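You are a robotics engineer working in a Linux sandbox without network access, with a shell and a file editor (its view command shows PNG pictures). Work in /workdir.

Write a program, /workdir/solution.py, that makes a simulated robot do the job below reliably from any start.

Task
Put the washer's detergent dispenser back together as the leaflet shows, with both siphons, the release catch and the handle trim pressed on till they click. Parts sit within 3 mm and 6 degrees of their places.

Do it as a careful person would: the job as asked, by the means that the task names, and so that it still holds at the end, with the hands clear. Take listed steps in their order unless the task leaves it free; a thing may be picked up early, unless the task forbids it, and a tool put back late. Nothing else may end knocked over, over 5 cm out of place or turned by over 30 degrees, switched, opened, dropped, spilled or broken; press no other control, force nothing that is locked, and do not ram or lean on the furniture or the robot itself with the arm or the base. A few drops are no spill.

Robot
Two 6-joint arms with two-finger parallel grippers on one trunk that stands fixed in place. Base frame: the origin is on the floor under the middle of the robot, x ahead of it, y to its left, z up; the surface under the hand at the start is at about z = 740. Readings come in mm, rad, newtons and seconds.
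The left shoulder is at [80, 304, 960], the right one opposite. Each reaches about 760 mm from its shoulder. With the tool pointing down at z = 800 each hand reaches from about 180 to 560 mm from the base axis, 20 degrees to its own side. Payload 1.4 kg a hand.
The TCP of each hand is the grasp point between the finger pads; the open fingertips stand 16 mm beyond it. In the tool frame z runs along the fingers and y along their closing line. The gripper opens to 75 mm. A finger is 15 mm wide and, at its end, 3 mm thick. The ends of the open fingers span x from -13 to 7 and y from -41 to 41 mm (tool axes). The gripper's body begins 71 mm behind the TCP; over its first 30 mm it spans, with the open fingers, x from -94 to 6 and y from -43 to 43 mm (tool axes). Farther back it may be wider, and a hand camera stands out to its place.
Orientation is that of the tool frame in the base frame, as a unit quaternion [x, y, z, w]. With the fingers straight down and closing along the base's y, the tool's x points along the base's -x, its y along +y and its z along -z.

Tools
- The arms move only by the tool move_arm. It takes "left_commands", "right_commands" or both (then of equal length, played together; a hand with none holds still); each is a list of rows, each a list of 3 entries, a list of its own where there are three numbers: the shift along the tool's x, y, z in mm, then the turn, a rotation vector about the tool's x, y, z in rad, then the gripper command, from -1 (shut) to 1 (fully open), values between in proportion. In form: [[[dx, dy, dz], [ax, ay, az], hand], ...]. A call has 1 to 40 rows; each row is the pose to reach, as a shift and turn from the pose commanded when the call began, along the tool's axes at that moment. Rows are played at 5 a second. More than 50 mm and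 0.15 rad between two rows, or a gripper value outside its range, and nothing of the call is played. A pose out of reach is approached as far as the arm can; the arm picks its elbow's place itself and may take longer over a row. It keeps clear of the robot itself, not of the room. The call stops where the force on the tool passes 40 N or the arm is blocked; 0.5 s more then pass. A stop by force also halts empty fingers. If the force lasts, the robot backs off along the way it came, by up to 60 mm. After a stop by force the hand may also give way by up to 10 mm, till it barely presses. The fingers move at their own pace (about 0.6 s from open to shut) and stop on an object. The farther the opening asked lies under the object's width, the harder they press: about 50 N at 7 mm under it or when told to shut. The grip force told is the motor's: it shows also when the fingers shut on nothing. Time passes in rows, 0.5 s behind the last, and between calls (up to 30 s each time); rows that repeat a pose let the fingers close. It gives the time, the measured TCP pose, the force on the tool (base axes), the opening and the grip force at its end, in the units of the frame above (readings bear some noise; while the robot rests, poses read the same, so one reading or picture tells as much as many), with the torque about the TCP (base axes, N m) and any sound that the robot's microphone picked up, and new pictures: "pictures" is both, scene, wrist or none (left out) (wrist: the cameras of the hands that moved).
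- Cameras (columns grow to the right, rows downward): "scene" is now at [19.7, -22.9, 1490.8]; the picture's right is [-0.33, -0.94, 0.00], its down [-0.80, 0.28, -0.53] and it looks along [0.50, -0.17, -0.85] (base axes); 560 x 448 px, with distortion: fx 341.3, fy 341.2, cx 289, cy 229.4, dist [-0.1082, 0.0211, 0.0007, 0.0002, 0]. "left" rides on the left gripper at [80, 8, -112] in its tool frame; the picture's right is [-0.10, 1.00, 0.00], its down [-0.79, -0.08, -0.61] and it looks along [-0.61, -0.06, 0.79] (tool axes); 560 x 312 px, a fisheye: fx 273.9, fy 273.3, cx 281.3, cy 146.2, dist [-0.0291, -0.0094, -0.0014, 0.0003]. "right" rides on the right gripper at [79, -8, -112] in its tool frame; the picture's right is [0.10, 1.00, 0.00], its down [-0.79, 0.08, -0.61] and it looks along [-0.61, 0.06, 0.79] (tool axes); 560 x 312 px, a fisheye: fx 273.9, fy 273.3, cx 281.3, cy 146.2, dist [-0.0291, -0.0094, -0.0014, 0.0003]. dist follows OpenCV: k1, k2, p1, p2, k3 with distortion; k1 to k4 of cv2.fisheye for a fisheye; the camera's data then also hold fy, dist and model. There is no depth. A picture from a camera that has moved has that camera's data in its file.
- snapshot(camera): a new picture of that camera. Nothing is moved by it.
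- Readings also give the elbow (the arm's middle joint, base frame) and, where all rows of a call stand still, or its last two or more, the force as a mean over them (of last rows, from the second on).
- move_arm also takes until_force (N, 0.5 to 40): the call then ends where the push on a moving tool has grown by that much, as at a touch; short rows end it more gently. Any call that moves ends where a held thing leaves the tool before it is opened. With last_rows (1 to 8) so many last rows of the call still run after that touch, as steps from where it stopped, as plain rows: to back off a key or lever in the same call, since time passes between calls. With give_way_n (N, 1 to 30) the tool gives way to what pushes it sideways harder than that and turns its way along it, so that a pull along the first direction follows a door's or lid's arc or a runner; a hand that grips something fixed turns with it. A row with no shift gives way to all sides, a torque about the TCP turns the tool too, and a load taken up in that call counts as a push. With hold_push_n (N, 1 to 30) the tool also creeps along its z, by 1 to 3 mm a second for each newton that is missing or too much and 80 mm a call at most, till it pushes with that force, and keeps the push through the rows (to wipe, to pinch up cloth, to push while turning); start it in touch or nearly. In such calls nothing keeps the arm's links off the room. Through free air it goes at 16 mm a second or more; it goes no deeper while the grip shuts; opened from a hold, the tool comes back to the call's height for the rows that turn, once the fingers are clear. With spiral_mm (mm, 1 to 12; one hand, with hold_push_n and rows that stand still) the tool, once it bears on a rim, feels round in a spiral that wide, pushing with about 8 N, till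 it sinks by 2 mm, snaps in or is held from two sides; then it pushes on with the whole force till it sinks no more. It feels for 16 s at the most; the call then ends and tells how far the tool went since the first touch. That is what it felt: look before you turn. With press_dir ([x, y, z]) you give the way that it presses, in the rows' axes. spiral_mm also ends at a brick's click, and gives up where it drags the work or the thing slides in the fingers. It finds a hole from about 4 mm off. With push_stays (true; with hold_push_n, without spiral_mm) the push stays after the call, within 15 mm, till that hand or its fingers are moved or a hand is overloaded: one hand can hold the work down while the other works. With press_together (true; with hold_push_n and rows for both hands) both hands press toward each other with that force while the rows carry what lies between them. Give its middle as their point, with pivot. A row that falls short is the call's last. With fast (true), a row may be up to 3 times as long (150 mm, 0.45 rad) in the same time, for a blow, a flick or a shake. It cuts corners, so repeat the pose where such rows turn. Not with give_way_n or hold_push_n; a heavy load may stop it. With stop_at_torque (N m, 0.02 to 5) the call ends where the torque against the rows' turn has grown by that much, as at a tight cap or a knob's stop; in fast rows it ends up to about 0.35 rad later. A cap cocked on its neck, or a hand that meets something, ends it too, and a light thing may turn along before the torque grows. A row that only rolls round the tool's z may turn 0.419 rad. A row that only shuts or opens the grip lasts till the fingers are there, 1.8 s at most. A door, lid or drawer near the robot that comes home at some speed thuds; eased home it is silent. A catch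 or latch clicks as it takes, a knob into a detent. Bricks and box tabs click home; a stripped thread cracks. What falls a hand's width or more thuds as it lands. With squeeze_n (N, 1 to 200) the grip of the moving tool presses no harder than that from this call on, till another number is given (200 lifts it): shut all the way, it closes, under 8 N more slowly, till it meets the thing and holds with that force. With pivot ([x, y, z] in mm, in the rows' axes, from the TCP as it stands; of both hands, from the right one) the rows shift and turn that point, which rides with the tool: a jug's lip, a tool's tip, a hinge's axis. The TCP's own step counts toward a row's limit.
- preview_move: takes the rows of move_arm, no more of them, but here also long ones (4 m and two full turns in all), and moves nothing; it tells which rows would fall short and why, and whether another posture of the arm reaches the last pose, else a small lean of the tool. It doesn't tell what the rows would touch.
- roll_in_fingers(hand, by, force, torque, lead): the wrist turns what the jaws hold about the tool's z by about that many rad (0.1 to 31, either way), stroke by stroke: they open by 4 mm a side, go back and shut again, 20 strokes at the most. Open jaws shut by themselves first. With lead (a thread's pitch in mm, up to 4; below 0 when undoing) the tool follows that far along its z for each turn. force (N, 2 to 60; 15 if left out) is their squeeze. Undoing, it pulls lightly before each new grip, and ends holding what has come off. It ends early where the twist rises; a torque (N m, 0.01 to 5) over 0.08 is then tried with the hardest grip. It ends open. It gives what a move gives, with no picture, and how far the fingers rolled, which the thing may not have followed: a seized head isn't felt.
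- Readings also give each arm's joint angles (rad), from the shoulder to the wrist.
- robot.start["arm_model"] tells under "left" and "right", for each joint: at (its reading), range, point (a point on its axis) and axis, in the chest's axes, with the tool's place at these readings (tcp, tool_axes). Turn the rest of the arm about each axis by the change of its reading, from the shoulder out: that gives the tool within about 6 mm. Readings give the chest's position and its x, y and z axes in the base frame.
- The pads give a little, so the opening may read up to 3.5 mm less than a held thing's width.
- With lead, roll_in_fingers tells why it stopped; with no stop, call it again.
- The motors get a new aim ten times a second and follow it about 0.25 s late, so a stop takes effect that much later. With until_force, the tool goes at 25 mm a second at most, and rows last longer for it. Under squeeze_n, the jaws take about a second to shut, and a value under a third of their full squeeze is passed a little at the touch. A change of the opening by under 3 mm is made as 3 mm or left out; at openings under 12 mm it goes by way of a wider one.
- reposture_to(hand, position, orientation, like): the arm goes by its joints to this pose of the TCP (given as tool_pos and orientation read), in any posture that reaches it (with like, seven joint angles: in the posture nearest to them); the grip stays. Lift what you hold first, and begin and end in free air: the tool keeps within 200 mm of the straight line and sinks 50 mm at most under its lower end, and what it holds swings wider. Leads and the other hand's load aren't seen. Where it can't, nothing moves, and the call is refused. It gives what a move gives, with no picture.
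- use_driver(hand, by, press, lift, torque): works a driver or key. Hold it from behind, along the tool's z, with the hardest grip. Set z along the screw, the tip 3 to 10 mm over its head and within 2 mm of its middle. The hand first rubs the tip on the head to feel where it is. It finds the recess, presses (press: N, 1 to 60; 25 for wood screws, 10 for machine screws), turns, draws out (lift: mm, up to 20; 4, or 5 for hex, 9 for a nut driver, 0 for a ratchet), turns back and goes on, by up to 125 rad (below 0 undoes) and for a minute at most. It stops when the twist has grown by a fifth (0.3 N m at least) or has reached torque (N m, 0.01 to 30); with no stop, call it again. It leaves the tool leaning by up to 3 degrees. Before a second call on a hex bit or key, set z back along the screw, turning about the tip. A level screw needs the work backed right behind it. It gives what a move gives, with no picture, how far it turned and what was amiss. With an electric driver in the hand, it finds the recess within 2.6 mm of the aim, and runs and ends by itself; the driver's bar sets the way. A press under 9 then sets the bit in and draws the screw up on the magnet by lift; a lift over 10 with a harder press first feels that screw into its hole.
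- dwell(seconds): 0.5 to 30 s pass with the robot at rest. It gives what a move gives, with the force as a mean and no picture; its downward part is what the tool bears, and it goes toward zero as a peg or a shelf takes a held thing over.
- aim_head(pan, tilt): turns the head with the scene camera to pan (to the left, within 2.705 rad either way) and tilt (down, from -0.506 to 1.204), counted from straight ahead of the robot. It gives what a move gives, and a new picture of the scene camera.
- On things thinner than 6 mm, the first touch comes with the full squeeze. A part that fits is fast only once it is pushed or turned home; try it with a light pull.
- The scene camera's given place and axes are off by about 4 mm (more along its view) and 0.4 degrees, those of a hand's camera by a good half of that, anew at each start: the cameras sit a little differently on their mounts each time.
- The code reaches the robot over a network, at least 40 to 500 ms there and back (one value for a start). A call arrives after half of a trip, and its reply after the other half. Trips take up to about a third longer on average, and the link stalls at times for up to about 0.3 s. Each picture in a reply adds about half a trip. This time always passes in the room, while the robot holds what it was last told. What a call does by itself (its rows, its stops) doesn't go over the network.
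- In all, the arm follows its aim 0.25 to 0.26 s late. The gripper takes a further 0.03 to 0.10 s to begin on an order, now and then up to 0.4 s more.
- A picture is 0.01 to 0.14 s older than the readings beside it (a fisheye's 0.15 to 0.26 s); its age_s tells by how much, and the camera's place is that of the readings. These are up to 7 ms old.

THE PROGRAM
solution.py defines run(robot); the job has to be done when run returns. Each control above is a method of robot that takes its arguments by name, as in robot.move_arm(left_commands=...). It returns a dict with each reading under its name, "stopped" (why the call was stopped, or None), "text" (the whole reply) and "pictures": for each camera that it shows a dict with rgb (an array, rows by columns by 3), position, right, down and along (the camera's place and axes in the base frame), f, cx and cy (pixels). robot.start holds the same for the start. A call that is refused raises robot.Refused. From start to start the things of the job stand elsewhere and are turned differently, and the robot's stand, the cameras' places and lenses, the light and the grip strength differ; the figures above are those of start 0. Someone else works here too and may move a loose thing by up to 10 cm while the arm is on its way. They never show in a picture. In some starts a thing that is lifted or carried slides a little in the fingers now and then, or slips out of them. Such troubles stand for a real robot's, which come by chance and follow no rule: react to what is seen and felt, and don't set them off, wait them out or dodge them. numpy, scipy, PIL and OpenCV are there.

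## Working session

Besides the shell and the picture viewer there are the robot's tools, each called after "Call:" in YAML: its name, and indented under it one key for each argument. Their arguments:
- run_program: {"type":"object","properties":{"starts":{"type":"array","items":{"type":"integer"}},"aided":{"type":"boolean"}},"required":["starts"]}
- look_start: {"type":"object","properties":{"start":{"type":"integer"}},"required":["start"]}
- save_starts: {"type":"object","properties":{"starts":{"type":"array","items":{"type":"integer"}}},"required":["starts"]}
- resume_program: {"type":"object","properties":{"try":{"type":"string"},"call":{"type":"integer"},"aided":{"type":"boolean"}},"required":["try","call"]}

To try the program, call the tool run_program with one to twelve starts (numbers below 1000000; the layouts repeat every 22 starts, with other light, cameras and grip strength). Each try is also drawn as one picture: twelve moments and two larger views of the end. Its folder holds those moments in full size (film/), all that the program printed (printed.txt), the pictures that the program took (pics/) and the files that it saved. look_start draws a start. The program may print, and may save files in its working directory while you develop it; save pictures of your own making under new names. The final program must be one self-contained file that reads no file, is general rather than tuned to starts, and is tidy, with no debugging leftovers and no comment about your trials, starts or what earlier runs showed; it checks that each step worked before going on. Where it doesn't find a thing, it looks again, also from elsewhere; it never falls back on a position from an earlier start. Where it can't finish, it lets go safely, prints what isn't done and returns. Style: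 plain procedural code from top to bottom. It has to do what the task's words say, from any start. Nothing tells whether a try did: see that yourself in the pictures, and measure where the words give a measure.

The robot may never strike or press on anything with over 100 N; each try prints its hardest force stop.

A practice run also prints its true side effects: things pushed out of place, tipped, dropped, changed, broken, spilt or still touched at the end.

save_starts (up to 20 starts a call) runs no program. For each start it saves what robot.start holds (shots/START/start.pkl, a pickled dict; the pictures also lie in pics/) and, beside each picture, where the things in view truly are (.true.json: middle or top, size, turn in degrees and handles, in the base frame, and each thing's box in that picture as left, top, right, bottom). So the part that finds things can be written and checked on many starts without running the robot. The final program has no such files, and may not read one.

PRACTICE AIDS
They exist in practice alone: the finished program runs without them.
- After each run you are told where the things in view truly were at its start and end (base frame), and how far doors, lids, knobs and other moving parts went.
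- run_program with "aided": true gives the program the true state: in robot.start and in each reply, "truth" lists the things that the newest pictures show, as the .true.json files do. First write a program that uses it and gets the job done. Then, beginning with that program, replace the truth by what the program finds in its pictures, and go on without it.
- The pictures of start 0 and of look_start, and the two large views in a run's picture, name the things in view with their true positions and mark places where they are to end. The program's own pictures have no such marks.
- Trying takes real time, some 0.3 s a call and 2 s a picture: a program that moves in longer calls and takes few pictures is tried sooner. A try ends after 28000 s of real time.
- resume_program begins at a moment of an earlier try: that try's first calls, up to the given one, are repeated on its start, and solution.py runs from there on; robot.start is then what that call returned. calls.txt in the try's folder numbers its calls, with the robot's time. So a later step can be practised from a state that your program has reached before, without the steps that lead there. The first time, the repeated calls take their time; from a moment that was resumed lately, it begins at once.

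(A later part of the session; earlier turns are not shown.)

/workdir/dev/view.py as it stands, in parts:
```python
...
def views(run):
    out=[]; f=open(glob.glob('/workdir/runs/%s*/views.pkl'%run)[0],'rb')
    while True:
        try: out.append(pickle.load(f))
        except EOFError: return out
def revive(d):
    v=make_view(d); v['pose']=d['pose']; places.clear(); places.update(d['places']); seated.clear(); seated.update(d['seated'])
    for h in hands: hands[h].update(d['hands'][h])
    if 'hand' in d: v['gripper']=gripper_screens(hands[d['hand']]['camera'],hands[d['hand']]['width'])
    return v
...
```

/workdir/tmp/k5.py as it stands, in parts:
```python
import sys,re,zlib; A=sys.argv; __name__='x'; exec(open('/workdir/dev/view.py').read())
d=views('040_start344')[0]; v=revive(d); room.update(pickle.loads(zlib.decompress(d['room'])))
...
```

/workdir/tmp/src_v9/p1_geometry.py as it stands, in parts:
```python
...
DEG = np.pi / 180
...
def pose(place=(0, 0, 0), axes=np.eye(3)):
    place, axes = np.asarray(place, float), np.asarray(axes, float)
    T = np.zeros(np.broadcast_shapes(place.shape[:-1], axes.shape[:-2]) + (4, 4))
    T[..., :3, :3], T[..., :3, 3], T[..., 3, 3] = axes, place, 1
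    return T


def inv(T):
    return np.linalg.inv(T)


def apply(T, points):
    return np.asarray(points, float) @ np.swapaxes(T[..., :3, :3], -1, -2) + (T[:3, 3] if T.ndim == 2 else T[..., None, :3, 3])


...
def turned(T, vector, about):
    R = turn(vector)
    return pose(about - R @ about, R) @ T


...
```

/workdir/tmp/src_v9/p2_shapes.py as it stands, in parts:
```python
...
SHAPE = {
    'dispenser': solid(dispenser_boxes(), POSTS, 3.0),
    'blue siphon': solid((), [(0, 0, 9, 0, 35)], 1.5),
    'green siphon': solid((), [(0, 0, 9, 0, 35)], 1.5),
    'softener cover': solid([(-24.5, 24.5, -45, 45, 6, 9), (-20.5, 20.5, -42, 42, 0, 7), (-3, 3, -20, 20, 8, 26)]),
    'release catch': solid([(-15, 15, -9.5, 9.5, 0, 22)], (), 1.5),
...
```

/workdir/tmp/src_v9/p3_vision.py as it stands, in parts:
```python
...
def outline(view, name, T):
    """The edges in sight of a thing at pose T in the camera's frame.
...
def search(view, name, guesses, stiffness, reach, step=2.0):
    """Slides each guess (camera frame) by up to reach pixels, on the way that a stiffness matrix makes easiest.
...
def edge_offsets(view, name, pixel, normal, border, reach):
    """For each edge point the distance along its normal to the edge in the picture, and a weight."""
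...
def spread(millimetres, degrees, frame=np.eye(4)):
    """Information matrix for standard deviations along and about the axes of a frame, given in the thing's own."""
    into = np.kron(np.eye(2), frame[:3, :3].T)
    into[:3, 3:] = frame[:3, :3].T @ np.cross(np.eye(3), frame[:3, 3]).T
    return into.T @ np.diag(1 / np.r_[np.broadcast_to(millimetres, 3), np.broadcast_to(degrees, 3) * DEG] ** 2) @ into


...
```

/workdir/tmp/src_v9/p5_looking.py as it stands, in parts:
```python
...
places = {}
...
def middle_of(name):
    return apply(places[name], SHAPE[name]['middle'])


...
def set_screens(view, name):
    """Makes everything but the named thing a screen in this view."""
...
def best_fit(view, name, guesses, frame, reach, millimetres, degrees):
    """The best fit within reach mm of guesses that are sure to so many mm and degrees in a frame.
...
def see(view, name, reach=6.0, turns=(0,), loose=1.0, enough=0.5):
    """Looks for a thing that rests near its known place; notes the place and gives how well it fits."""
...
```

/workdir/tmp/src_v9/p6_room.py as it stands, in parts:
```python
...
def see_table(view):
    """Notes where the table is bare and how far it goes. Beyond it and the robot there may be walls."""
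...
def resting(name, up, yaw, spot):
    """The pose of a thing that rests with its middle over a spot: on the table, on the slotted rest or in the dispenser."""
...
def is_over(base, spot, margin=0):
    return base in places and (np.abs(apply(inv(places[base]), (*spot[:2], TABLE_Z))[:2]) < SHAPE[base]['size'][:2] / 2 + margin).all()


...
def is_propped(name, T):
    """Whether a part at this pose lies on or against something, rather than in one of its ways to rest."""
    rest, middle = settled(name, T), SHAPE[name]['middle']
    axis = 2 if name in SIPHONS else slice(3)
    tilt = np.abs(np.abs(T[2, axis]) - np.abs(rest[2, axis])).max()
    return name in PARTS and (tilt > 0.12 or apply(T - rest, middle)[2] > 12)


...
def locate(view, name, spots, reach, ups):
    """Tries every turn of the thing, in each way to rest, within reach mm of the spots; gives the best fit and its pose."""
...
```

```bash
cd /workdir && cat src/p3*.py; cat dev/view.py | head -60
```

```text
# ---------------------------------------------------------------- pictures

BLOOM = 0.4  # pixels by which glare and blur may widen or narrow an outline all round
SHRINK = 0.6  # mm by which gloss and rounded edges may make a thing look smaller or larger


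def project(view, points):
    """Pixels of points given in the camera's frame."""
    k, x, y, z = view['dist'], points[..., 0], points[..., 1], points[..., 2]
    if view['model'] == 'fisheye':
        r = np.hypot(x, y) + 1e-9
        t = np.minimum(np.arctan2(r, z), 1.5)
        scale = t * (1 + t ** 2 * (k[0] + t ** 2 * (k[1] + t ** 2 * (k[2] + t ** 2 * k[3])))) / r
        a, b = x * scale, y * scale
    else:
        x, y = np.clip(x / np.maximum(z, 1), -2, 2), np.clip(y / np.maximum(z, 1), -2, 2)
        r = x * x + y * y
        scale = 1 + r * (k[0] + r * (k[1] + r * k[4]))
        a = x * scale + 2 * k[2] * x * y + k[3] * (r + 2 * x * x)
        b = y * scale + 2 * k[3] * x * y + k[2] * (r + 2 * y * y)
    return np.stack([view['f'] * a + view['cx'], view['fy'] * b + view['cy']], -1)


def rays(view, pixels):
    """Directions in the camera's frame in which the pixels look."""
    matrix = np.array([[view['f'], 0, view['cx']], [0, view['fy'], view['cy']], [0, 0, 1]])
    undistort = cv2.fisheye.undistortPoints if view['model'] == 'fisheye' else cv2.undistortPoints
    flat = undistort(np.array(pixels, float).reshape(-1, 1, 2), matrix, np.array(view['dist'], float))[:, 0]
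    return unit(np.c_[flat, np.ones(len(flat))]).reshape(np.shape(pixels)[:-1] + (3,))


def sample(image, pixels):
    flat = pixels.reshape(-1, 2).astype(np.float32)
    grid = np.pad(flat, ((0, 500 - len(flat) % 500), (0, 0))).reshape(-1, 500, 2)
    values = cv2.remap(image, grid, None, cv2.INTER_LINEAR, borderMode=cv2.BORDER_REPLICATE)
    return values.reshape((-1,) + image.shape[2:])[:len(flat)].reshape(pixels.shape[:-1] + image.shape[2:])


def in_picture(view, pixels, border=4):
    rows, columns = view['rgb'].shape[:2]
    fits = (pixels > border).all(-1) & (pixels[..., 0] < columns - 1 - border) & (pixels[..., 1] < rows - 1 - border)
    if view['model'] == 'fisheye':
        fits &= np.linalg.norm(pixels - (view['cx'], view['cy']), axis=-1) < 265
    return fits


def make_view(picture):
    """A picture with its camera's pose and its colours balanced on the grey gripper or on the white things."""
    view = dict(picture, maps={}, screens=[])
    axes = np.array([picture['right'], picture['down'], picture['along']]).T
    view['pose'] = pose(picture['position'], Rotation.from_matrix(axes).as_matrix())
    view['colour'] = rgb = picture['rgb'].astype(np.float32)
    if picture['model'] == 'fisheye':
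        neutral = rgb[-40:-10, 220:340].reshape(-1, 3).mean(0)
    else:
        pixels = rgb.reshape(-1, 3)
        pixels = pixels[pixels.max(1) < 252]
        neutral = np.median(pixels[pixels.sum(1) >= np.percentile(pixels.sum(1), 85)], 0)
    view['log'] = np.log(cv2.GaussianBlur(rgb, (0, 0), 0.5) * (neutral.mean() / neutral).astype(np.float32) + 8)
    return view


def likeness(view, name):
    """A map that is about 1 higher on the named thing than around it."""
    if name not in view['maps']:
        log = view['log']
        a, b = log[..., 0] - log[..., 1], log[..., 2] - log[..., 1]
        strength = np.hypot(a, b)
        if name in HUES:
            low, high = HUES[name]
            off = np.abs((np.degrees(np.arctan2(b, a)) - (low + high) / 2 + 180) % 360 - 180) - (high - low) / 2
            value = np.clip((strength - (0.33 if name == 'blue siphon' else 0.2)) / 0.35, 0, 1) * np.clip(1 - off / 8, 0, 1)
        elif name == 'fingers':
            value = -log.mean(2) / 0.3
        elif name == 'front panel':
            value = (0.45 * log[..., 1] + 2.2 * np.clip(a - b, -0.5, 0.05) - 2 * np.clip(strength - 0.35, 0, 0.4)) / 0.5
        else:
            value = (log[..., 1] + 1.2 * np.clip(a - b, -0.5, 0.05) - 2 * np.clip(strength - 0.35, 0, 0.4)) / 0.5
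        view['maps'][name] = value.astype(np.float32)
    return view['maps'][name]


def ray_hits(boxes, starts, ways, reach, grow=-0.05):
    ways = np.where(np.abs(ways) < 1e-9, 1e-9, ways)[:, None]
    t1, t2 = (boxes[:, 0::2] - grow - starts[:, None]) / ways, (boxes[:, 1::2] + grow - starts[:, None]) / ways
    enter, leave = np.minimum(t1, t2).max(-1), np.maximum(t1, t2).min(-1)
    return ((enter < leave) & (leave > 0) & (enter < reach)).any(1)


def screened(view, thing, points):
    """Which points of a thing (both in the camera's frame) lie behind the fingers, other things or what rides on it."""
    hidden = np.zeros(len(points), bool)
    for kind, T, body in view['screens']:
        T = inv(thing @ T) if kind == 'rider' else T
        eye, local = T[:3, 3], apply(T, points)
        if kind != 'planes':
            hidden |= ray_hits(body, local + unit(eye - local) * 2.5, eye - local, 1, 1.2)
        else:
            start, rate = local @ body[:, :3].T + body[:, 3] - 0.8, (eye - local) @ body[:, :3].T
            t = -start / np.where(np.abs(rate) < 1e-9, 1e-9, rate)
            enter, leave = np.where(rate < 0, t, 0).max(1), np.where(rate >= 0, t, 1).min(1)
            hidden |= np.maximum(enter, 0) < np.minimum(leave, 1)
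    return hidden


def outline(view, name, T):
    """The edges in sight of a thing at pose T in the camera's frame.

    Gives their points (the thing's frame), pixels, normals in the picture, whether the thing's likeness
    falls off along that normal, and the share of its edges that is in sight.
    """
    shape, eye = SHAPE[name], inv(T)[:3, 3]
    edges = [shape['edges']]
    for x, y, radius, low, high in shape['cylinders']:
        toward = np.array([eye[0] - x, eye[1] - y, 0])
        spread = np.arccos(min(1, radius / np.linalg.norm(toward)))
        for sign in (-1, 1):
            out = turn(Z * sign * spread) @ unit(toward)
            edges.append([[out * radius + (x, y, z), Z, unit(toward), 2 * out - unit(toward)]
                          for z in np.arange(low + 2, high - 1.9, shape['spacing'] * 0.7)])
    point, along, a, b = np.concatenate(edges).transpose(1, 0, 2)
    sight = unit(eye - point)
    face_a, face_b = np.sum(sight * a, 1), np.sum(sight * b, 1)
    keep = (np.maximum(face_a, face_b) > 0.12) & ~ray_hits(shape['opaque'], point, eye - point, 1)
    out = a + b
    if name == 'dispenser':
        out = np.where(a[:, 2:] > 0.5, b, a)
        keep &= (np.maximum(a[:, 2], b[:, 2]) > 0.5) & (point[:, 2] > 38)
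        border = np.ones(len(point), bool)
    else:
        border = (face_a * face_b <= 0) & ~ray_hits(shape['opaque'], point + out * 0.8, -sight, 1e3)
        if name == 'handle trim':
            top = np.where(a[:, 2] > 0.5, face_a, np.where(b[:, 2] > 0.5, face_b, -1)) > 0.12
            out, border, keep = np.where(a[:, 2:] > 0.5, b, a), top, keep & top
    if name in ROUNDING:
        square = np.abs(np.sum(a * b, 1)) < 0.01
        rounded = np.abs(along[:, 1]) > 0.5 if name in PLATES else square & (np.minimum(a[:, 2], b[:, 2]) > -0.5)
        bulge = unit(np.abs(face_b)[:, None] * a + np.abs(face_a)[:, None] * b) - a - b
        point, keep = point + ROUNDING[name] * bulge * rounded[:, None], keep & (border | ~rounded)
    point, along, out, border = point[keep], along[keep], out[keep], border[keep]
    seen = apply(T, point)
    pixel = project(view, seen)
    tangent = project(view, apply(T, point + along * 0.1)) - pixel
    normal = unit(tangent[:, ::-1] * (-1, 1))
    normal *= np.where(np.sum((project(view, apply(T, point + out * 0.1)) - pixel) * normal, 1) < 0, -1, 1)[:, None]
    clear = in_picture(view, pixel) & ~screened(view, T, seen)
    return point[clear], pixel[clear], normal[clear], border[clear], clear.sum() / max(len(clear), 1)


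def either_way(view, name):
    """Whether the thing may be lighter or darker than what is behind it, as the white panel is from close by."""
    return name == 'front panel' and view['model'] == 'fisheye'


def contrast(view, name, pixel, normal, shifts, blur):
    """How well an outline parts the thing's likeness from its surroundings, for each shift in the picture."""
    key = (name, blur)
    if key not in view['maps']:
        view['maps'][key] = cv2.GaussianBlur(likeness(view, name), (0, 0), blur)
    image, at, gap = view['maps'][key], pixel + shifts[:, None], normal * (0.7 + blur)
    drop = (sample(image, at - gap) - sample(image, at + gap)) / 0.6
    return np.clip(np.maximum(drop, -1.5 * drop) if either_way(view, name) else drop, -0.5, 1).mean(1)


def search(view, name, guesses, stiffness, reach, step=2.0):
    """Slides each guess (camera frame) by up to reach pixels, on the way that a stiffness matrix makes easiest.

    Gives rows of score, slid pose and guess, best first.
    """
    line = np.arange(-np.ceil(reach / step), np.ceil(reach / step) + 1) * step
    shifts = np.stack(np.meshgrid(line, line), -1).reshape(-1, 2)
    found = []
    for T in guesses:
        _, pixel, normal, border, share = outline(view, name, T)
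        pixel, normal = (pixel, normal) if either_way(view, name) else (pixel[border], normal[border])
        if len(pixel) < 8:
            continue
        some = np.linspace(0, len(pixel) - 1, min(len(pixel), 140)).astype(int)
        scores = contrast(view, name, pixel[some], normal[some], shifts, step * 0.5)
        scores -= 0.04 * np.sum((shifts / (reach + step)) ** 2, 1)
        centre = apply(T, SHAPE[name]['middle'])
        ray = rays(view, project(view, centre) + shifts[scores.argmax()])
        slide = ray * (ray @ stiffness @ centre) / (ray @ stiffness @ ray) - centre
        found.append((scores.max() * min(1, 0.4 + 1.5 * share), shifted(T, slide), T))
    return sorted(found, key=lambda item: -item[0])


def edge_offsets(view, name, pixel, normal, border, reach):
    """For each edge point the distance along its normal to the edge in the picture, and a weight."""
    steps = np.arange(-reach - 1, reach + 1.01, 0.5)
    line = pixel[:, None] + steps[:, None] * normal[:, None]
    aside = (normal[:, ::-1] * (-0.8, 0.8))[:, None]
    colour = sum(sample(view['colour'], line + k * aside) for k in (-1, 0, 1)) / 3
    slope = np.linalg.norm(colour[:, 2:] - colour[:, :-2], axis=2) / 1.73
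    line, steps = line[:, 1:-1], steps[1:-1]
    like = likeness(view, name)
    inner, outer = sample(like, line - 1.8 * normal[:, None]), sample(like, line + 1.8 * normal[:, None])
    trust = np.clip((inner - outer) / 0.4, 0, 1)
    crease = np.clip(np.minimum(inner, outer) * 2, 0, 1) if name in HUES else np.ones_like(inner)
    trust = np.where(border[:, None], trust, 0.6 * crease * (reach < 2.6))
    trust = np.maximum(trust, 0.6 * either_way(view, name))
    peak = (slope[:, 1:-1] > slope[:, :-2]) & (slope[:, 1:-1] >= slope[:, 2:])
    merit = np.where(peak, np.sqrt(slope * 1.0)[:, 1:-1] * trust[:, 1:-1], 0) * np.exp(-0.5 * (steps[1:-1] / reach) ** 2)
    rows, best = np.arange(len(pixel)), merit.argmax(1) + 1
    before, top, after = slope[rows, best - 1], slope[rows, best], slope[rows, best + 1]
    offset = steps[best] + np.clip(0.25 * (before - after) / np.minimum(before - 2 * top + after, -1e-6), -0.5, 0.5)
    return offset, np.clip((top - 2.5) / 12, 0, 1) * trust[rows, best] * (merit.max(1) > 0)


def refine(view, name, T, prior, information, reaches=(5, 4, 3, 2, 2, 1.5)):
    """Fits the thing's edges to the picture, held toward a prior pose (information: about the thing's own axes).

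    Gives the pose in the camera's frame, the share of its border that fits, and what the picture tells of the pose.
    """
    fit, told = 0.0, np.zeros((6, 6))
    for reach in reaches:
        point, pixel, normal, border, in_sight = outline(view, name, T)
        if border.sum() < 8:
            return T, 0.0, told
        offset, weight = edge_offsets(view, name, pixel, normal, border, reach)
        nudges = np.diag([0.1, 0.1, 0.1, 0.002, 0.002, 0.002])
        rates = np.stack([np.sum((project(view, apply(T @ to_pose(n), point)) - pixel) * normal, 1) / n.sum() for n in nudges], 1)
        nearer = rates[:, :3] @ (inv(T)[:3, 3] - SHAPE[name]['middle'])
        rates, held = np.c_[rates, border * BLOOM, nearer * SHRINK / np.median(SHAPE[name]['size'])], block_diag(information, 1, 1)
        away, step = np.r_[to_step(inv(prior) @ T), 0, 0], np.zeros(8)
        for width in (reach * 0.6, reach * 0.4, reach * 0.25, max(0.35, reach * 0.15)):
            miss = offset - rates @ step
            share = weight / (1 + (miss / width) ** 2) ** 1.5 / (0.5 + 0.25 * reach) ** 2
            told = rates.T @ (rates * share[:, None])
            step = np.linalg.solve(told + held, rates.T @ (share * offset) - held @ away)
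        T, told = T @ to_pose(step[:6]), told[:6, :6]
        fit = np.mean((np.abs(offset - rates @ step) < 0.8)[border] * np.clip(weight[border] * 3, 0, 1))
    return T, fit * (1 if name == 'dispenser' else min(1, 0.3 + 2 * in_sight)), told


def spread(millimetres, degrees, frame=np.eye(4)):
    """Information matrix for standard deviations along and about the axes of a frame, given in the thing's own."""
    into = np.kron(np.eye(2), frame[:3, :3].T)
    into[:3, 3:] = frame[:3, :3].T @ np.cross(np.eye(3), frame[:3, 3]).T
    return into.T @ np.diag(1 / np.r_[np.broadcast_to(millimetres, 3), np.broadcast_to(degrees, 3) * DEG] ** 2) @ into


def gripper_screens(camera_in_tool, opening):
    screens = [('boxes', camera_in_tool, PALM)]
    for sign in (-1, 1):
        for rows in (slice(0, 5), slice(4, 7), slice(6, 9)):
            planes = np.unique(ConvexHull(finger_corners(opening, sign, FINGER[rows])).equations.round(5), axis=0)
            screens.append(('planes', camera_in_tool, planes))
    return screens


"""view.py RUN size cols idx[:name[+name]][r]...   r = raw (no overlay); name 'full' = whole picture"""
exec(open('/workdir/dev/off.py').read())
def views(run):
    out=[]; f=open(glob.glob('/workdir/runs/%s*/views.pkl'%run)[0],'rb')
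    while True:
        try: out.append(pickle.load(f))
        except EOFError: return out
def revive(d):
    v=make_view(d); v['pose']=d['pose']; places.clear(); places.update(d['places']); seated.clear(); seated.update(d['seated'])
    for h in hands: hands[h].update(d['hands'][h])
    if 'hand' in d: v['gripper']=gripper_screens(hands[d['hand']]['camera'],hands[d['hand']]['width'])
    return v
def named(k): return [n for n in SHAPE if k in n][0]
def show(v,names,size,label,raw=False,full=False,pad=14):
    px=[]
    for n in names:
        set_screens(v,n); px.append(outline(v,n,inv(v['pose'])@places[n])[1:4:2])
    c=project(v,apply(inv(v['pose'])@places[names[0]],SHAPE[names[0]]['corners'])); W=np.array(v['rgb'].shape[1::-1])
    lo=np.clip(c.min(0)-pad,0,W-20).astype(int); hi=np.clip(c.max(0)+pad,lo+20,W).astype(int)
    if full: lo,hi=np.array([0,0]),W
    sc=min(size/(hi-lo).max(),7)
    im=(255*(v['rgb'][lo[1]:hi[1],lo[0]:hi[0],::-1]/255.)**.65).astype(np.uint8); im=cv2.resize(im,None,fx=sc,fy=sc,interpolation=cv2.INTER_CUBIC)
    for p,b in px*(not raw):
        for u,k in zip(((p-lo+.5)*sc-.5).round().astype(int),b):
            if 0<=u[0]<im.shape[1] and 0<=u[1]<im.shape[0]: im[u[1],u[0]]=(0,255,255) if k else (255,255,0)
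    if v['model']=='fisheye': im=im[::-1,::-1].copy()
    cv2.putText(im,label,(2,12),0,.45,(0,255,255),1); return im
if __name__=='__main__':
    V=views(sys.argv[1]); ims=[]
    for a in sys.argv[4:]:
        idx,spec=a.split(':'); raw=spec.endswith('!'); spec=spec.rstrip('!'); full=spec.endswith('*'); pad=45 if spec.endswith('%') else 14; spec=spec.rstrip('*%')
        for i in idx.split(','):
            v=revive(V[int(i)]); ims.append(show(v,[named(k) for k in spec.split('+')],int(sys.argv[2]),'%s %s'%(i,v['tag']),raw,full,pad))
    cv2.imwrite('/workdir/tmp/v.png',tile(ims,int(sys.argv[3])))
```

```bash
cd /workdir && cat src/p5*.py; cat dev/off.py; ls runs/046_start371
```

```text
# ---------------------------------------------------------------- keeping track of things

places = {}
seated = {}
# The filter's state: the drift of each arm and the pose of each landmark.
OWN = {'left': slice(0, 9), 'right': slice(9, 18), 'dispenser': slice(18, 24), 'rest': slice(24, 30)}
landmarks = {}
doubt = np.zeros((30, 30))


def wake(robot):
    note(robot.start)
    for hand, state in hands.items():
        state.update(aim=state['read'], opening=75.0, load=None, grip=None, short=False, looks=0, drift=np.zeros(9))
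        state.update(camera=inv(state['read']) @ make_view(robot.start['pictures'][hand])['pose'], mount_known=spread(2.5, 0.01))
        q = joints_for(hand, pose(arm_base(hand) + (380, 0, -130), DOWN))[0]
        levers = np.array([(tool_for(hand, q + nudge) - tool_for(hand, q))[:3, 3] / 1e-4 for nudge in np.eye(6) * 1e-4]).T
        causes = np.block([[np.eye(6), np.zeros((6, 3))], [-levers, np.eye(3)]]) * np.repeat((1.3 * DEG, 2.5 * DEG, 3.0), 3)
        doubt[OWN[hand], OWN[hand]] = causes @ causes.T


def place(name, T):
    places[name] = T
    if name == 'dispenser':
        places.update({part: T @ seat for part, seat in seated.items()})


def middle_of(name):
    return apply(places[name], SHAPE[name]['middle'])


def find_mount(hand, view):
    """Corrects the camera's place on the hand by the outline of the open fingers."""
    state = hands[hand]
    prior = inv(state['camera'])
    T, fit, told = refine(view, 'fingers', prior, prior, state['mount_known'], (12, 10, 7, 5, 3, 2, 1.5))
    if fit > 0.6:
        state['camera'], state['mount_known'] = inv(T), state['mount_known'] + told


def hand_view(robot, hand, reply):
    """The picture of the hand's camera, with its true pose and with the gripper as a screen."""
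    state = hands[hand]
    if hand not in reply.get('pictures', {}):
        reply = note(robot.snapshot(camera=hand))
    view = make_view(reply['pictures'][hand])
    if state['width'] > 74.5 and state['mount_known'][2, 2] < 3:
        find_mount(hand, view)
    view.update(hand=hand, pose=tool(hand) @ state['camera'], gripper=gripper_screens(state['camera'], state['width']))
    if state['load']:
        place(state['load'], tool(hand) @ state['held'])
    globals()['VIEW'] = view  # DEV
    return view


def set_screens(view, name):
    """Makes everything but the named thing a screen in this view."""
    view['screens'] = list(view.get('gripper', []))
    for other, T in places.items():
        if name == 'dispenser' and other in seated:
            view['screens'].append(('rider', seated[other], SHAPE[other]['opaque']))
        elif other != name:
            view['screens'].append(('boxes', inv(T) @ view['pose'], SHAPE[other]['opaque']))


def best_fit(view, name, guesses, frame, reach, millimetres, degrees):
    """The best fit within reach mm of guesses that are sure to so many mm and degrees in a frame.

    Gives the pose, how well it fits and what the picture tells of it.
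    """
    to_camera = inv(view['pose'])
    guesses, frame = [to_camera @ T for T in guesses], to_camera @ frame
    pixels = reach * view['f'] / np.linalg.norm(apply(guesses[0], SHAPE[name]['middle']))
    fits = [(guesses[0], 0.0, np.zeros((6, 6)))]
    for _, T, guess in search(view, name, guesses, spread(millimetres, 1, frame)[:3, :3], pixels, 1.0 + pixels / 20)[:3]:
        fits.append(refine(view, name, T, guess, spread(millimetres, degrees, inv(guess) @ frame)))
        if fits[-1][1] > 0.85:
            break
    T, fit, told = max(fits, key=lambda item: item[1])
    return view['pose'] @ T, fit, told


def lengthwise_evidence(view, T):
    """What speaks for the dispenser's place along its long walls: its end walls and the coloured parts in it."""
    T = inv(view['pose']) @ T
    point, pixel, normal, border, _ = outline(view, 'dispenser', T)
    ends, evidence = np.abs(np.abs(point[:, 1]) - 93.5) < 1.6, 0.0
    if ends.any():
        offset, weight = edge_offsets(view, 'dispenser', pixel[ends], normal[ends], border[ends], 1.5)
        evidence = np.sum((np.abs(offset) < 0.8) * np.clip(3 * weight, 0, 1)) / 300
    for name in seated.keys() & HUES.keys():
        top = SHAPE[name]['skin'][SHAPE[name]['skin'][:, 2] + PARTS[name][0][2] > 50][::5]
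        pixel = project(view, apply(T @ seated[name], top))
        evidence += 0.5 * np.sum(sample(likeness(view, name), pixel) * in_picture(view, pixel)) / len(top) if len(top) else 0
    return evidence


def see(view, name, reach=6.0, turns=(0,), loose=1.0, enough=0.5):
    """Looks for a thing that rests near its known place; notes the place and gives how well it fits."""
    set_screens(view, name)
    frame, sure = pose(middle_of(name)), (np.array((2.5, 2.5, 1.5)) * loose, (0.6 * loose, 0.6 * loose, 5))
    best = best_fit(view, name, [turned(places[name], Z * angle * DEG, middle_of(name)) for angle in turns], frame, reach, *sure)
    along = (inv(places[name]) @ best[0])[1, 3]
    if name == 'dispenser' and (abs(along) > 3 or (reach > 6 and best[1] < 0.9)):
        steps = [step for step in (0, -6, 6, -13, 13) if abs(step) < reach]
        found = [best] + [best_fit(view, name, [best[0] @ pose(Y * (step - along))], frame, 2, *sure) for step in steps]
        merits = [fit + lengthwise_evidence(view, T) - abs((inv(places[name]) @ T)[1, 3]) / (12 * reach) for T, fit, _ in found]
        best = found[np.argmax(merits)]
    T, fit, view['told'] = best
    if fit > enough:
        place(name, T)
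    return fit


def see_load(view, in_full_sight=True, just_taken=False):
    """Measures how the held thing sits in the fingers, where it may have slid down or turned."""
    state, now = hands[view['hand']], tool(view['hand'])
    name, grip, to_camera = state['load'], state['grip'], inv(state['camera'])
    set_screens(view, name)
    firm = spread((0.6, 0.5, 1.5), (0.5, 0.7, 0.5), inv(grip))
    T, fit, _ = refine(view, name, to_camera @ state['held'], to_camera @ grip, firm, (4, 3, 2, 2, 1.5))
    T = view['pose'] @ T
    for angles, wanted in (((0,), 0.9 if just_taken else 0.7), (range(-30, 31, 5), 0.55)):
        if fit < wanted and in_full_sight:
            guesses = [now @ pose(axes=turn(Y * angle * DEG)) @ grip for angle in angles]
            slid, better, _ = best_fit(view, name, guesses, now, 12, (1.5, 0.6, 3), (0.8, 1 + 2 * (len(angles) > 1), 0.8))
            shown = [outline(view, name, inv(view['pose']) @ guess)[3].sum() for guess in (T, slid)]
            rise = (apply(slid, SHAPE[name]['middle']) - apply(T, SHAPE[name]['middle']))[2]
            LOG('    slid? %.2f %.2f' % (fit, better), shown, fmt(inv(now) @ slid @ inv(grip)))  # DEV
            if better > 0.7 and better * min(shown[1] / max(shown[0], 1), 1) > fit + 0.1 and (just_taken or rise < 0.5 or fit < 0.35):
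                LOG('    SLID')  # DEV
                T, fit, state['grip'] = slid, better, inv(now) @ slid
    if fit > 0.45:
        state['held'] = inv(now) @ T
    place(name, now @ state['held'])
    view['load fit'] = fit  # DEV


def learn_drift(view, name, expected):
    """One step of a Kalman filter that learns the joints' errors from a landmark that has just been seen."""
    hand, own, T = view['hand'], OWN[name], places[name]
    state, seen = hands[hand], inv(view['pose']) @ T
    off = to_step(inv(landmarks.get(name, expected)) @ T)
    if name not in landmarks or (state['looks'] > 2 and (np.linalg.norm(off[:2]) > 9 or abs(off[5]) > 6 * DEG)):
        mat = 1.5 * (name == 'dispenser')
        landmarks[name] = pose((*expected[:2, 3], TABLE_Z + mat), turn(aligning(expected[:3, 2], Z)) @ expected[:3, :3])
        doubt[own], doubt[:, own] = 0, 0
        doubt[own, own] = inv(spread((15, 15, 0.5 + mat), (0.2 + mat / 4, 0.2 + mat / 4, 5)))

    def miss(change):
        camera = true_pose_at(hand, state['read'], state['drift'] + change[OWN[hand]]) @ state['camera']
        return to_step(inv(landmarks[name] @ to_pose(change[own])) @ camera @ seen)

    base = miss(np.zeros(30))
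    rates = np.stack([(miss(nudge) - base) / 1e-4 for nudge in np.eye(30) * 1e-4], 1)
    noise = inv(view['told'] + spread(50, 20)) + inv(spread(1.5, 0.3))
    gain = doubt @ rates.T @ inv(rates @ doubt @ rates.T + noise)
    change = -gain @ base
    doubt[:] -= gain @ rates @ doubt
    for side in hands:
        hands[side]['drift'] = hands[side]['drift'] + change[OWN[side]]
    for mark in landmarks:
        landmarks[mark] = landmarks[mark] @ to_pose(change[OWN[mark]])
    state['looks'] += 1
    view['pose'] = tool(hand) @ state['camera']
    place(name, view['pose'] @ seen)


def see_landmarks(view):
    """Learns from the dispenser and the slotted rest where they are near and in good sight.

    As long as little is known of the arm's errors, its camera may point some degrees off in any way.
    """
    eye = view['pose'][:3, 3]
    for name in ('dispenser', 'rest'):
        if name in places and np.linalg.norm(middle_of(name) - eye) < 340:
            expected = places[name]
            set_screens(view, name)
            if outline(view, name, inv(view['pose']) @ expected)[4] > 0.3:
                if hands[view['hand']]['looks'] < 3:
                    guesses = [turned(expected, (np.array(k) - 3) * 4 * DEG, eye) for k in np.ndindex(7, 7, 7)]
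                    place(name, best_fit(view, name, guesses, pose(middle_of(name)), 22, 12, 3)[0])
                if see(view, name, 14, (-4, 0, 4), 3, 0.75) > 0.75:
                    learn_drift(view, name, expected)
                else:
                    place(name, expected)


import glob,json,pickle,time,sys
for _f in sorted(glob.glob('/workdir/src/p*.py')): exec(compile(open(_f).read(),_f,'exec'))
exec(open('/workdir/dev/log.py').read())
np.set_printoptions(precision=2,suppress=True,linewidth=170)
def load(f):
    p=json.load(open(f[:-4]+'.json')); p['rgb']=cv2.imread(f)[...,::-1].copy(); p['file']=f; return p
def tile(ims,cols):
    H=max(i.shape[0] for i in ims); W=max(i.shape[1] for i in ims)
    ims=[np.pad(i,((0,H-i.shape[0]),(0,W-i.shape[1]),(0,0))) for i in ims]
    while len(ims)%cols: ims.append(np.zeros_like(ims[0]))
    return np.vstack([np.hstack(ims[i:i+cols]) for i in range(0,len(ims),cols)])
def overlay(view,items,size=330,label='',full=False):
    px=[outline(view,n,T)[1:4:2] for n,T in items]; allp=np.vstack([p[0] for p in px]+[np.zeros((0,2))])
    if len(allp)==0 or full: allp=np.array([[0,0],view['rgb'].shape[1::-1]])
    lo=np.maximum(allp.min(0)-12,0).astype(int); hi=np.minimum(allp.max(0)+12,view['rgb'].shape[1::-1]).astype(int)
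    sc=min(size/(hi-lo).max(),6)
    im=(255*(view['rgb'][lo[1]:hi[1],lo[0]:hi[0],::-1]/255.)**.7).astype(np.uint8)
    im=cv2.resize(im,None,fx=sc,fy=sc,interpolation=cv2.INTER_CUBIC)
    for p,b in px:
        for u,k in zip(((p-lo+.5)*sc-.5).round().astype(int),b):
            if 0<=u[0]<im.shape[1] and 0<=u[1]<im.shape[0]: im[u[1],u[0]]=(0,255,255) if k else (255,255,0)
    if view['model']=='fisheye': im=im[::-1,::-1].copy()
    cv2.putText(im,label,(2,11),0,.38,(0,255,255),1); return im
def ortho(p,Tc,o,a,b,ra,rb,sc=5,grid=10,gamma=.7):
    A=np.arange(ra[0],ra[1],1/sc); B=np.arange(rb[1],rb[0],-1/sc)
    P=np.array(o,float)+A[None,:,None]*np.array(a,float)+B[:,None,None]*np.array(b,float)
    uv=project(p,apply(Tc,P)).astype(np.float32)
    im=cv2.remap(p['rgb'][...,::-1].copy(),uv,None,cv2.INTER_CUBIC); im=(255*(im/255.)**gamma).astype(np.uint8)
    for x in np.arange(np.ceil(ra[0]/grid)*grid,ra[1],grid):
        U=int(round((x-ra[0])*sc)); cv2.putText(im,'%d'%x,(U-8,10),0,.35,(0,255,255),1)
        for y in np.arange(np.ceil(rb[0]/grid)*grid,rb[1],grid):
            V=int(round((rb[1]-y)*sc)); cv2.circle(im,(U,V),1,(0,255,255),-1); cv2.putText(im,'%d'%y,(0,V+4),0,.35,(0,255,255),1)
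    return im
def true_pose(t):
    n=t['name'].replace('detergent ',''); R=turn(Z*t['yaw']*DEG)
    return pose(np.array(t['centre'])-R@SHAPE[n]['middle'],R)
calls.pkl
calls.txt
film
film.png
pics
printed.txt
solution.py
views.pkl
```

```bash
cd /workdir && cat > tmp/t371.py <<'EOF'
import sys; __name__='x'; exec(open('/workdir/dev/view.py').read())
V=views('046_start371')
v0=revive(V[0]); see_table(v0)
n='front panel'
for i in (135,136,138,139):
    v=revive(V[i]); v['hand']=V[i]['hand']
    print(i, 'known', middle_of(n), 'rest', middle_of('rest'), 'propped', is_propped(n,places[n]), is_over('rest',middle_of(n)))
    T0=places[n]
    f=see(v,n,12,(-6,0,6),2,2); print('  see',f)
    set_screens(v,n)
    T,f,_=best_fit(v,n,[T0],pose(middle_of(n)),12,5,3); print('  best_fit',f,apply(T,SHAPE[n]['middle']),T[2,:3])
    pt,px,nm,b,sh=outline(v,n,inv(v['pose'])@T)
    off,w=edge_offsets(v,n,px,nm,b,1.5)
    print('  share',sh,'n',len(pt),'border',b.sum(),'ok',np.mean((abs(off)<.8)[b]),'w',np.mean(np.clip(3*w[b],0,1)))
    print('  locate',locate(v,n,[middle_of(n)],25,[T0[2,:3]])[0])
EOF
python tmp/t371.py; grep -n "front panel" src/p2*.py
```

```text
135 known [490.69 306.52 782.5 ] rest [466.72 354.98 748.82] propped False True
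  see 0.7145653
  best_fit 0.7570119 [490.95 306.65 782.72] [-0.02 -0.04  1.  ]
  share 0.9230769230769231 n 180 border 119 ok 0.8739495798319328 w 0.7247687
  locate 0.263492
136 known [490.69 306.52 782.5 ] rest [467.29 354.53 749.13] propped False True
  see 0.7974033
  best_fit 0.77684844 [491.45 305.6  781.77] [ 0.   -0.03  1.  ]
  share 0.9330357142857143 n 209 border 135 ok 0.8444444444444444 w 0.91881806
  locate 0.48677048
138 known [487.47 302.36 782.5 ] rest [468.4  357.64 748.42] propped False True
  see 0.923868
  best_fit 0.91782737 [491.31 307.38 781.02] [ 0.01 -0.01  1.  ]
  share 0.9287749287749287 n 326 border 125 ok 0.888 w 0.9837608
  locate 0.5581057
139 known [487.47 302.36 782.5 ] rest [466.2  354.96 749.19] propped False True
  see 0.7082899
  best_fit 0.72475725 [490.54 306.62 782.68] [-0.01 -0.04  1.  ]
  share 0.9319371727748691 n 178 border 112 ok 0.8660714285714286 w 0.76537466
  locate 0.3
98:    'front panel': solid(panel_boxes(), [(x, 0, 2.5, 65, 73) for x in (-35, 35)], 1.5, 20),
107:         'bleach baffle': [Z, Y, X], 'front panel': [Z, Y, -Y, (0, -0.9, 0.44)], 'handle trim': [Z]}
122:    'front panel': ((0, -103.6, 1.5), 22, (1.5, 1.1)),
139:    'front panel': [((x, 0, z), Y, 16, (x / 60) ** 2) for x in (-80, -20, 0, 20, 80) for z in (60, 50)] + LYING_PANEL_HOLDS,
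145:         'front panel': ((0, 10), (0, 10, 20, 30)), 'handle trim': ((0, 12, 25, 40), (0, 10, 20))}
```

```bash
cd /workdir && cat > tmp/t371b.py <<'EOF'
import sys; __name__='x'; exec(open('/workdir/dev/view.py').read())
V=views('046_start371')
v0=revive(V[0]); see_table(v0)
n='front panel'
for i in (135,136,138,139):
    view=v=revive(V[i]); v['hand']=V[i]['hand']; name=n
    T0=places[n]; spots=[middle_of(n)]; reach=25
    set_screens(view, name)
    to_camera, size = inv(view['pose']), SHAPE[name]['size'].max()
    scale = view['f'] / np.linalg.norm(spots[0] - view['pose'][:3, 3])
    step, count = np.clip(max(size / 25, reach / 20) * scale, 1.2, 6), 36
    level=spread((30, 30, 2), 1, to_camera)[:3, :3]
    guesses = [to_camera @ resting(name, Z, yaw, spots[0]) for yaw in np.arange(count) * 2 * np.pi / count]
    print(i,'yaw',np.degrees(np.arctan2(T0[1,0],T0[0,0])),scale,step)
    for s,T,_ in search(view, name, guesses, level, reach * scale, step)[:10]:
        T=view['pose']@T; print('   %.2f'%s, apply(T,SHAPE[n]['middle']), round(np.degrees(np.arctan2(T[1,0],T[0,0]))))
    m=middle_of(n)
    for base in (0,180):
        T,f,_=best_fit(v,n,[turned(T0,Z*(base+a)*DEG,m) for a in (-5,0,5)],pose(m),12,(6,6,2),(.8,.8,5)); print('  known',base,f,sum(r[0] for r in search(view,name,[to_camera@T],level,0,1.5)))
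EOF
python tmp/t371b.py
```

```text
135 yaw 106.00423809092567 1.236791743744751 6.0
   0.69 [489.25 287.03 782.5 ] 40
   0.66 [499.15 291.15 782.5 ] 50
   0.61 [479.4  282.82 782.5 ] 30
   0.60 [509.17 295.21 782.51] 60
   0.60 [471.14 302.86 782.5 ] -150
   0.59 [469.56 278.5  782.51] 20
   0.59 [514.02 294.77 782.51] 90
   0.58 [504.75 300.52 782.5 ] -120
   0.58 [514.46 299.68 782.51] -110
   0.57 [466.03 298.24 782.51] -160
  known 0 0.66010094 0.47354317
  known 180 0.2609484 0.3621711
136 yaw 106.00423809092567 1.239751693768915 6.0
   0.63 [506.3  314.29 782.51] 90
   0.59 [500.63 304.58 782.52] 100
   0.57 [511.1  308.1  782.53] -90
   0.56 [485.82 307.5  782.49] -60
   0.54 [521.71 311.75 782.54] 70
   0.54 [469.47 294.65 782.52] -30
   0.53 [492.45 327.01 782.47] -100
   0.53 [502.01 325.41 782.48] -110
   0.53 [463.86 290.32 782.53] 130
   0.52 [509.66 273.72 782.62] -80
  known 0 0.7108806 0.5929257
  known 180 0.14382924 0.27007174
138 yaw 105.45732514034626 1.0527166428176906 6.0
   0.68 [504.3  300.14 782.5 ] -70
   0.62 [471.21 321.3  782.6 ] -160
   0.60 [476.19 303.71 782.51] -50
   0.60 [488.22 310.57 782.54] -100
   0.58 [464.81 304.94 782.52] -170
   0.57 [498.7  300.91 782.5 ] -110
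   0.56 [515.52 298.51 782.51] -80
   0.55 [459.28 331.77 782.66] -150
   0.55 [490.68 337.57 782.69] 140
   0.54 [511.19 307.46 782.54] 90
  known 0 0.931496 0.5146374
  known 180 0.55833334 0.548587
139 yaw 105.45732514034626 1.2490861915531015 6.0
   0.69 [486.2 287.9 782.5] 40
   0.67 [496.1  291.86 782.5 ] 50
   0.66 [476.38 283.86 782.5 ] 30
   0.61 [506.11 295.76 782.51] 60
   0.60 [506.6  300.62 782.51] -120
   0.60 [471.28 279.41 782.5 ] 20
   0.59 [515.76 294.76 782.52] -110
   0.58 [462.22 284.86 782.51] 140
   0.58 [456.72 275.49 782.52] -50
   0.57 [463.29 299.33 782.51] -160
  known 0 0.7339353 0.432762
  known 180 0.36432853 0.33734795
```

```bash
cd /workdir && grep -c "plan drag" runs/03[4-9]*/printed.txt runs/046*/printed.txt | grep -v ":0"; grep -h "plan drag" runs/03[4-9]*/printed.txt runs/046*/printed.txt | cut -c1-200; sed -n 60,147p src/p2*.py
```

```text
runs/034_start287/printed.txt:1
runs/034_start296/printed.txt:1
runs/038_start325/printed.txt:2
runs/039_start344/printed.txt:6
runs/039_start347/printed.txt:1
runs/046_start366/printed.txt:3
#124 plan drag gel flap inf 60 None
#126 plan drag gel flap 2.4 60 ('left', np.float64(10.000000000000012), (array([-0.4,  0.5,  2.1,  0.3,  1.5,  1.1]), np.float64(0.9322816403765319)), array([-45. ,  77.9,   0. ]))
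#140 plan drag bleach baffle 21.9 60 ('right', np.float64(17.963860129831343), (array([ 0.8,  0.4,  2.4,  0.1,  1.3, -0.8]), np.float64(0.6910851542032712)), array([-39. , -22.5,   0. ]))
#156 plan drag bleach baffle 2.3 60 ('right', np.float64(0.0), (array([ 0.9,  0.5,  2.2,  0.4,  1.5, -0.3]), np.float64(0.8669712782482368)), array([ 0., 45.,  0.]))
plan drag release catch 5.4 60 ('right', np.float64(55.60725490002221), (array([ 0.3,  1.4,  0.9,  0.1,  1.4, -1.6]), np.float64(0.2674118147646186)), array([-77.9, -45. ,   0. ]))
plan drag release catch 5.4 60 ('right', np.float64(55.60725490002221), (array([ 0.3,  1.4,  0.9,  0.1,  1.4, -1.6]), np.float64(0.2654044641497893)), array([-77.9, -45. ,   0. ]))
plan drag release catch 5.3 60 ('right', np.float64(55.607254900022205), (array([ 0.3,  1.3,  0.9,  0. ,  1.4, -1.6]), np.float64(0.2926815338594389)), array([-77.9, -45. ,   0. ]))
plan drag release catch 5.3 60 ('right', np.float64(50.726549792650474), (array([ 0.3,  1.4,  0.8,  0.2,  1.4, -1.6]), np.float64(0.1980221911234878)), array([-90.,   0.,   0.]))
plan drag release catch 5.0 60 ('right', np.float64(45.86397053617527), (array([ 0.3,  1.3,  0.8,  0.3,  1.4, -1.6]), np.float64(0.21930037928091678)), array([-77.9,  45. ,   0. ]))
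plan drag release catch 4.4 60 ('right', np.float64(45.863970536175266), (array([ 0.3,  1.3,  0.9,  0.3,  1.4, -1.6]), np.float64(0.25858999558984297)), array([-90.,   0.,   0.]))
#131 plan drag gel flap 2.5 60 ('right', np.float64(-0.0), (array([0.8, 0.6, 1.9, 0.6, 1.5, 0.1]), np.float64(0.9735262850211235)), array([ 0., 45.,  0.]))
plan drag release catch 7.6 60 ('right', np.float64(55.607254900022205), (array([ 0.3,  1.4,  0.9,  0.1,  1.4, -1.6]), np.float64(0.2378332104866331)), array([-90.,   0.,   0.]))
plan drag release catch 7.9 60 ('right', np.float64(55.60725490002222), (array([ 0.3,  1.4,  0.8,  0.1,  1.4, -1.6]), np.float64(0.20466504753961942)), array([-77.9, -45. ,   0. ]))
plan drag release catch 8.7 60 ('right', np.float64(55.60725490002222), (array([ 0.3,  1.4,  0.8,  0.1,  1.4, -1.6]), np.float64(0.19804149732362816)), array([-45. ,  77.9,   0. ]))


def panel_boxes():
    hooks = [box for x in (-55, 55) for box in ((x - 4, x + 4, 7, 21, 50, 56.5), (x - 4, x + 4, 13, 21, 26.5, 51))]
    return [(-95, 95, -8, 8, 0, 66)] + hooks


# A finger in the tool's frame: rows of z, the x of its back and its thickness. Its front is at x = 7.
FINGER = np.array([(16, -4, 2), (12.4, -7.6, 2.3), (4.4, -15, 3.8), (-3.6, -20.7, 5.2), (-13.6, -27, 7.1), (-25.6, -34.7, 12.2),
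                   (-38, -56, 20), (-50, -98, 28), (-68, -98, 31)])
PALM = np.array([(-98, 8, -50, 50, -100, -64), (-76, -12, -32, 32, -200, -100)], float)


def finger_corners(opening, sign, rows):
    return np.array([(x, sign * (opening / 2 + out), z) for z, back, thick in rows for x in (back, 7.2) for out in (0, thick)])


def open_fingers():
    """The edges by which the hand's camera sees the outline of its open fingers."""
    edges = []
    for sign in (-1, 1):
        for (z0, back0, thick0), (z1, back1, thick1) in zip(FINGER[1:5], FINGER[2:6]):
            inner = np.array([(back0, sign * 37.5, z0), (back1, sign * 37.5, z1)]), -sign * Y, unit(-X + 0.8 * Z)
            outer = np.array([(7.2, sign * (37.5 + thick0), z0), (7.2, sign * (37.5 + thick1), z1)]), X, sign * Y
            for ends, a, b in (inner, outer):
                edges += [[point, unit(ends[1] - ends[0]), a, b] for point in np.linspace(*ends, 9, endpoint=False)]
    return {'edges': np.array(edges), 'cylinders': [], 'opaque': np.zeros((0, 6)), 'middle': np.zeros(3), 'size': 1e3}


POSTS = [(11, 52, 4.5, 3, 35), (55.25, 56, 4.5, 3, 35)]
SHAPE = {
    'dispenser': solid(dispenser_boxes(), POSTS, 3.0),
    'blue siphon': solid((), [(0, 0, 9, 0, 35)], 1.5),
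    'green siphon': solid((), [(0, 0, 9, 0, 35)], 1.5),
    'softener cover': solid([(-24.5, 24.5, -45, 45, 6, 9), (-20.5, 20.5, -42, 42, 0, 7), (-3, 3, -20, 20, 8, 26)]),
    'release catch': solid([(-15, 15, -9.5, 9.5, 0, 22)], (), 1.5),
    'gel flap': solid(plate_boxes(60), (), 1.0, 20),
    'bleach baffle': solid(plate_boxes(38), (), 1.0, 20),
    'front panel': solid(panel_boxes(), [(x, 0, 2.5, 65, 73) for x in (-35, 35)], 1.5, 20),
    'handle trim': solid([(-55, 55, -8, 8, 0, 14)], (), 1.2, 24),
    'rest': solid(rest_boxes(), (), 4.0),
    'leaflet': solid([(-210, 210, 0, 4, 0, 297)], (), 8.0),
    'fingers': open_fingers(),
}
# The ways a thing can rest: the direction in its own frame that then points up, first as it is usually found.
RESTS = {'dispenser': [Z], 'rest': [Z], 'leaflet': [(0, -0.5, 0.866)], 'blue siphon': [X, Z, -Z], 'green siphon': [X, Z, -Z],
         'softener cover': [Z, (0.62, 0, -0.785)], 'release catch': [Z, X, Y, -X, -Y, -Z], 'gel flap': [Z, Y, X],
         'bleach baffle': [Z, Y, X], 'front panel': [Z, Y, -Y, (0, -0.9, 0.44)], 'handle trim': [Z]}
SIPHONS, PLATES = ('blue siphon', 'green siphon'), ('gel flap', 'bleach baffle')
ROUNDING = {'release catch': 1.5, 'blue siphon': 1.5, 'green siphon': 1.5, 'gel flap': 3.0, 'bleach baffle': 3.0}
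HUES = {'blue siphon': (95, 155), 'gel flap': (160, 197), 'green siphon': (198, 250), 'bleach baffle': (270, 328),
        'release catch': (335, 385), 'softener cover': (35, 88)}

# The parts in the leaflet's order: their seat in the dispenser, how far above it they meet their guide,
# and how far off in x and y they still slip into that guide.
PARTS = {
    'blue siphon': ((11, 52, 7.5), 27.5, (1.1, 1.1)),
    'green siphon': ((55.25, 56, 7.5), 27.5, (1.1, 1.1)),
    'softener cover': ((11, 49, 44), 6, (1.3, 1.5)),
    'release catch': ((-44.25, 81.3, 40), 9, (1.0, 1.0)),
    'gel flap': ((-44.25, 45, 3), 47, (2.0, 1.0)),
    'bleach baffle': ((55.25, 12, 3), 47, (2.0, 1.0)),
    'front panel': ((0, -103.6, 1.5), 22, (1.5, 1.1)),
    'handle trim': ((0, -103.8, 67.5), 7, (1.0, 0.9)),
}
HOLLOW = SIPHONS + ('release catch',)
CLICKING = HOLLOW + ('handle trim',)
# Where the fingers can hold a thing: the point between their pads, their closing line, the width there, and a cost.
SIPHON_HOLDS = [((0, 0, z), (np.cos(a), np.sin(a), 0), 18, 0) for z in (31, 22) for a in np.arange(6) * np.pi / 6] + [((0, 0, 4), Y, 18, 0)]
PLATE_HOLDS = [((0, 0, 57), Y, 4, 0), ((0, 0, 56), X, 22, 0.6), ((0, 0, 60), X, 22, 1.0)]
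LYING_PANEL_HOLDS = [((x, 18, 53), X, 8, 5) for x in (-55, 55)] + [((x, 0, 33), Z, 66, 2 + abs(x) / 40) for x in (-80, 0, 80)]
HOLDS = {
    'dispenser': [((-12, y, 39), X, 4, (y / 50) ** 2) for y in (-70, -50, -25, 24, 68)],
    'blue siphon': SIPHON_HOLDS,
    'green siphon': SIPHON_HOLDS,
    'softener cover': [((0, y, 20), X, 6, abs(y) / 40) for y in (-12, 0, 12)] + [((0, 0, 20), Y, 40, 0.4)],
    'release catch': [((0, 0, z), axis, width, 0) for z in (17, 11, 5) for axis, width in ((X, 30), (Y, 19))],
    'gel flap': PLATE_HOLDS,
    'bleach baffle': PLATE_HOLDS,
    'front panel': [((x, 0, z), Y, 16, (x / 60) ** 2) for x in (-80, -20, 0, 20, 80) for z in (60, 50)] + LYING_PANEL_HOLDS,
    'handle trim': [((x, 0, 9), Y, 16, (x / 35) ** 2) for x in (-40, -20, 0, 20, 40)],
}
# By how many degrees the fingers may meet a loose thing askew: about the vertical, and about the thing's length.
SKEWS = {'softener cover': ((0, 15, 30), (0, 15, 30)), 'release catch': ((0, 10, 20), (0, 15, 30)),
         'blue siphon': ((0, 15, 30), (0, 15, 30)), 'green siphon': ((0, 15, 30), (0, 15, 30)),
         'front panel': ((0, 10), (0, 10, 20, 30)), 'handle trim': ((0, 12, 25, 40), (0, 10, 20))}
```

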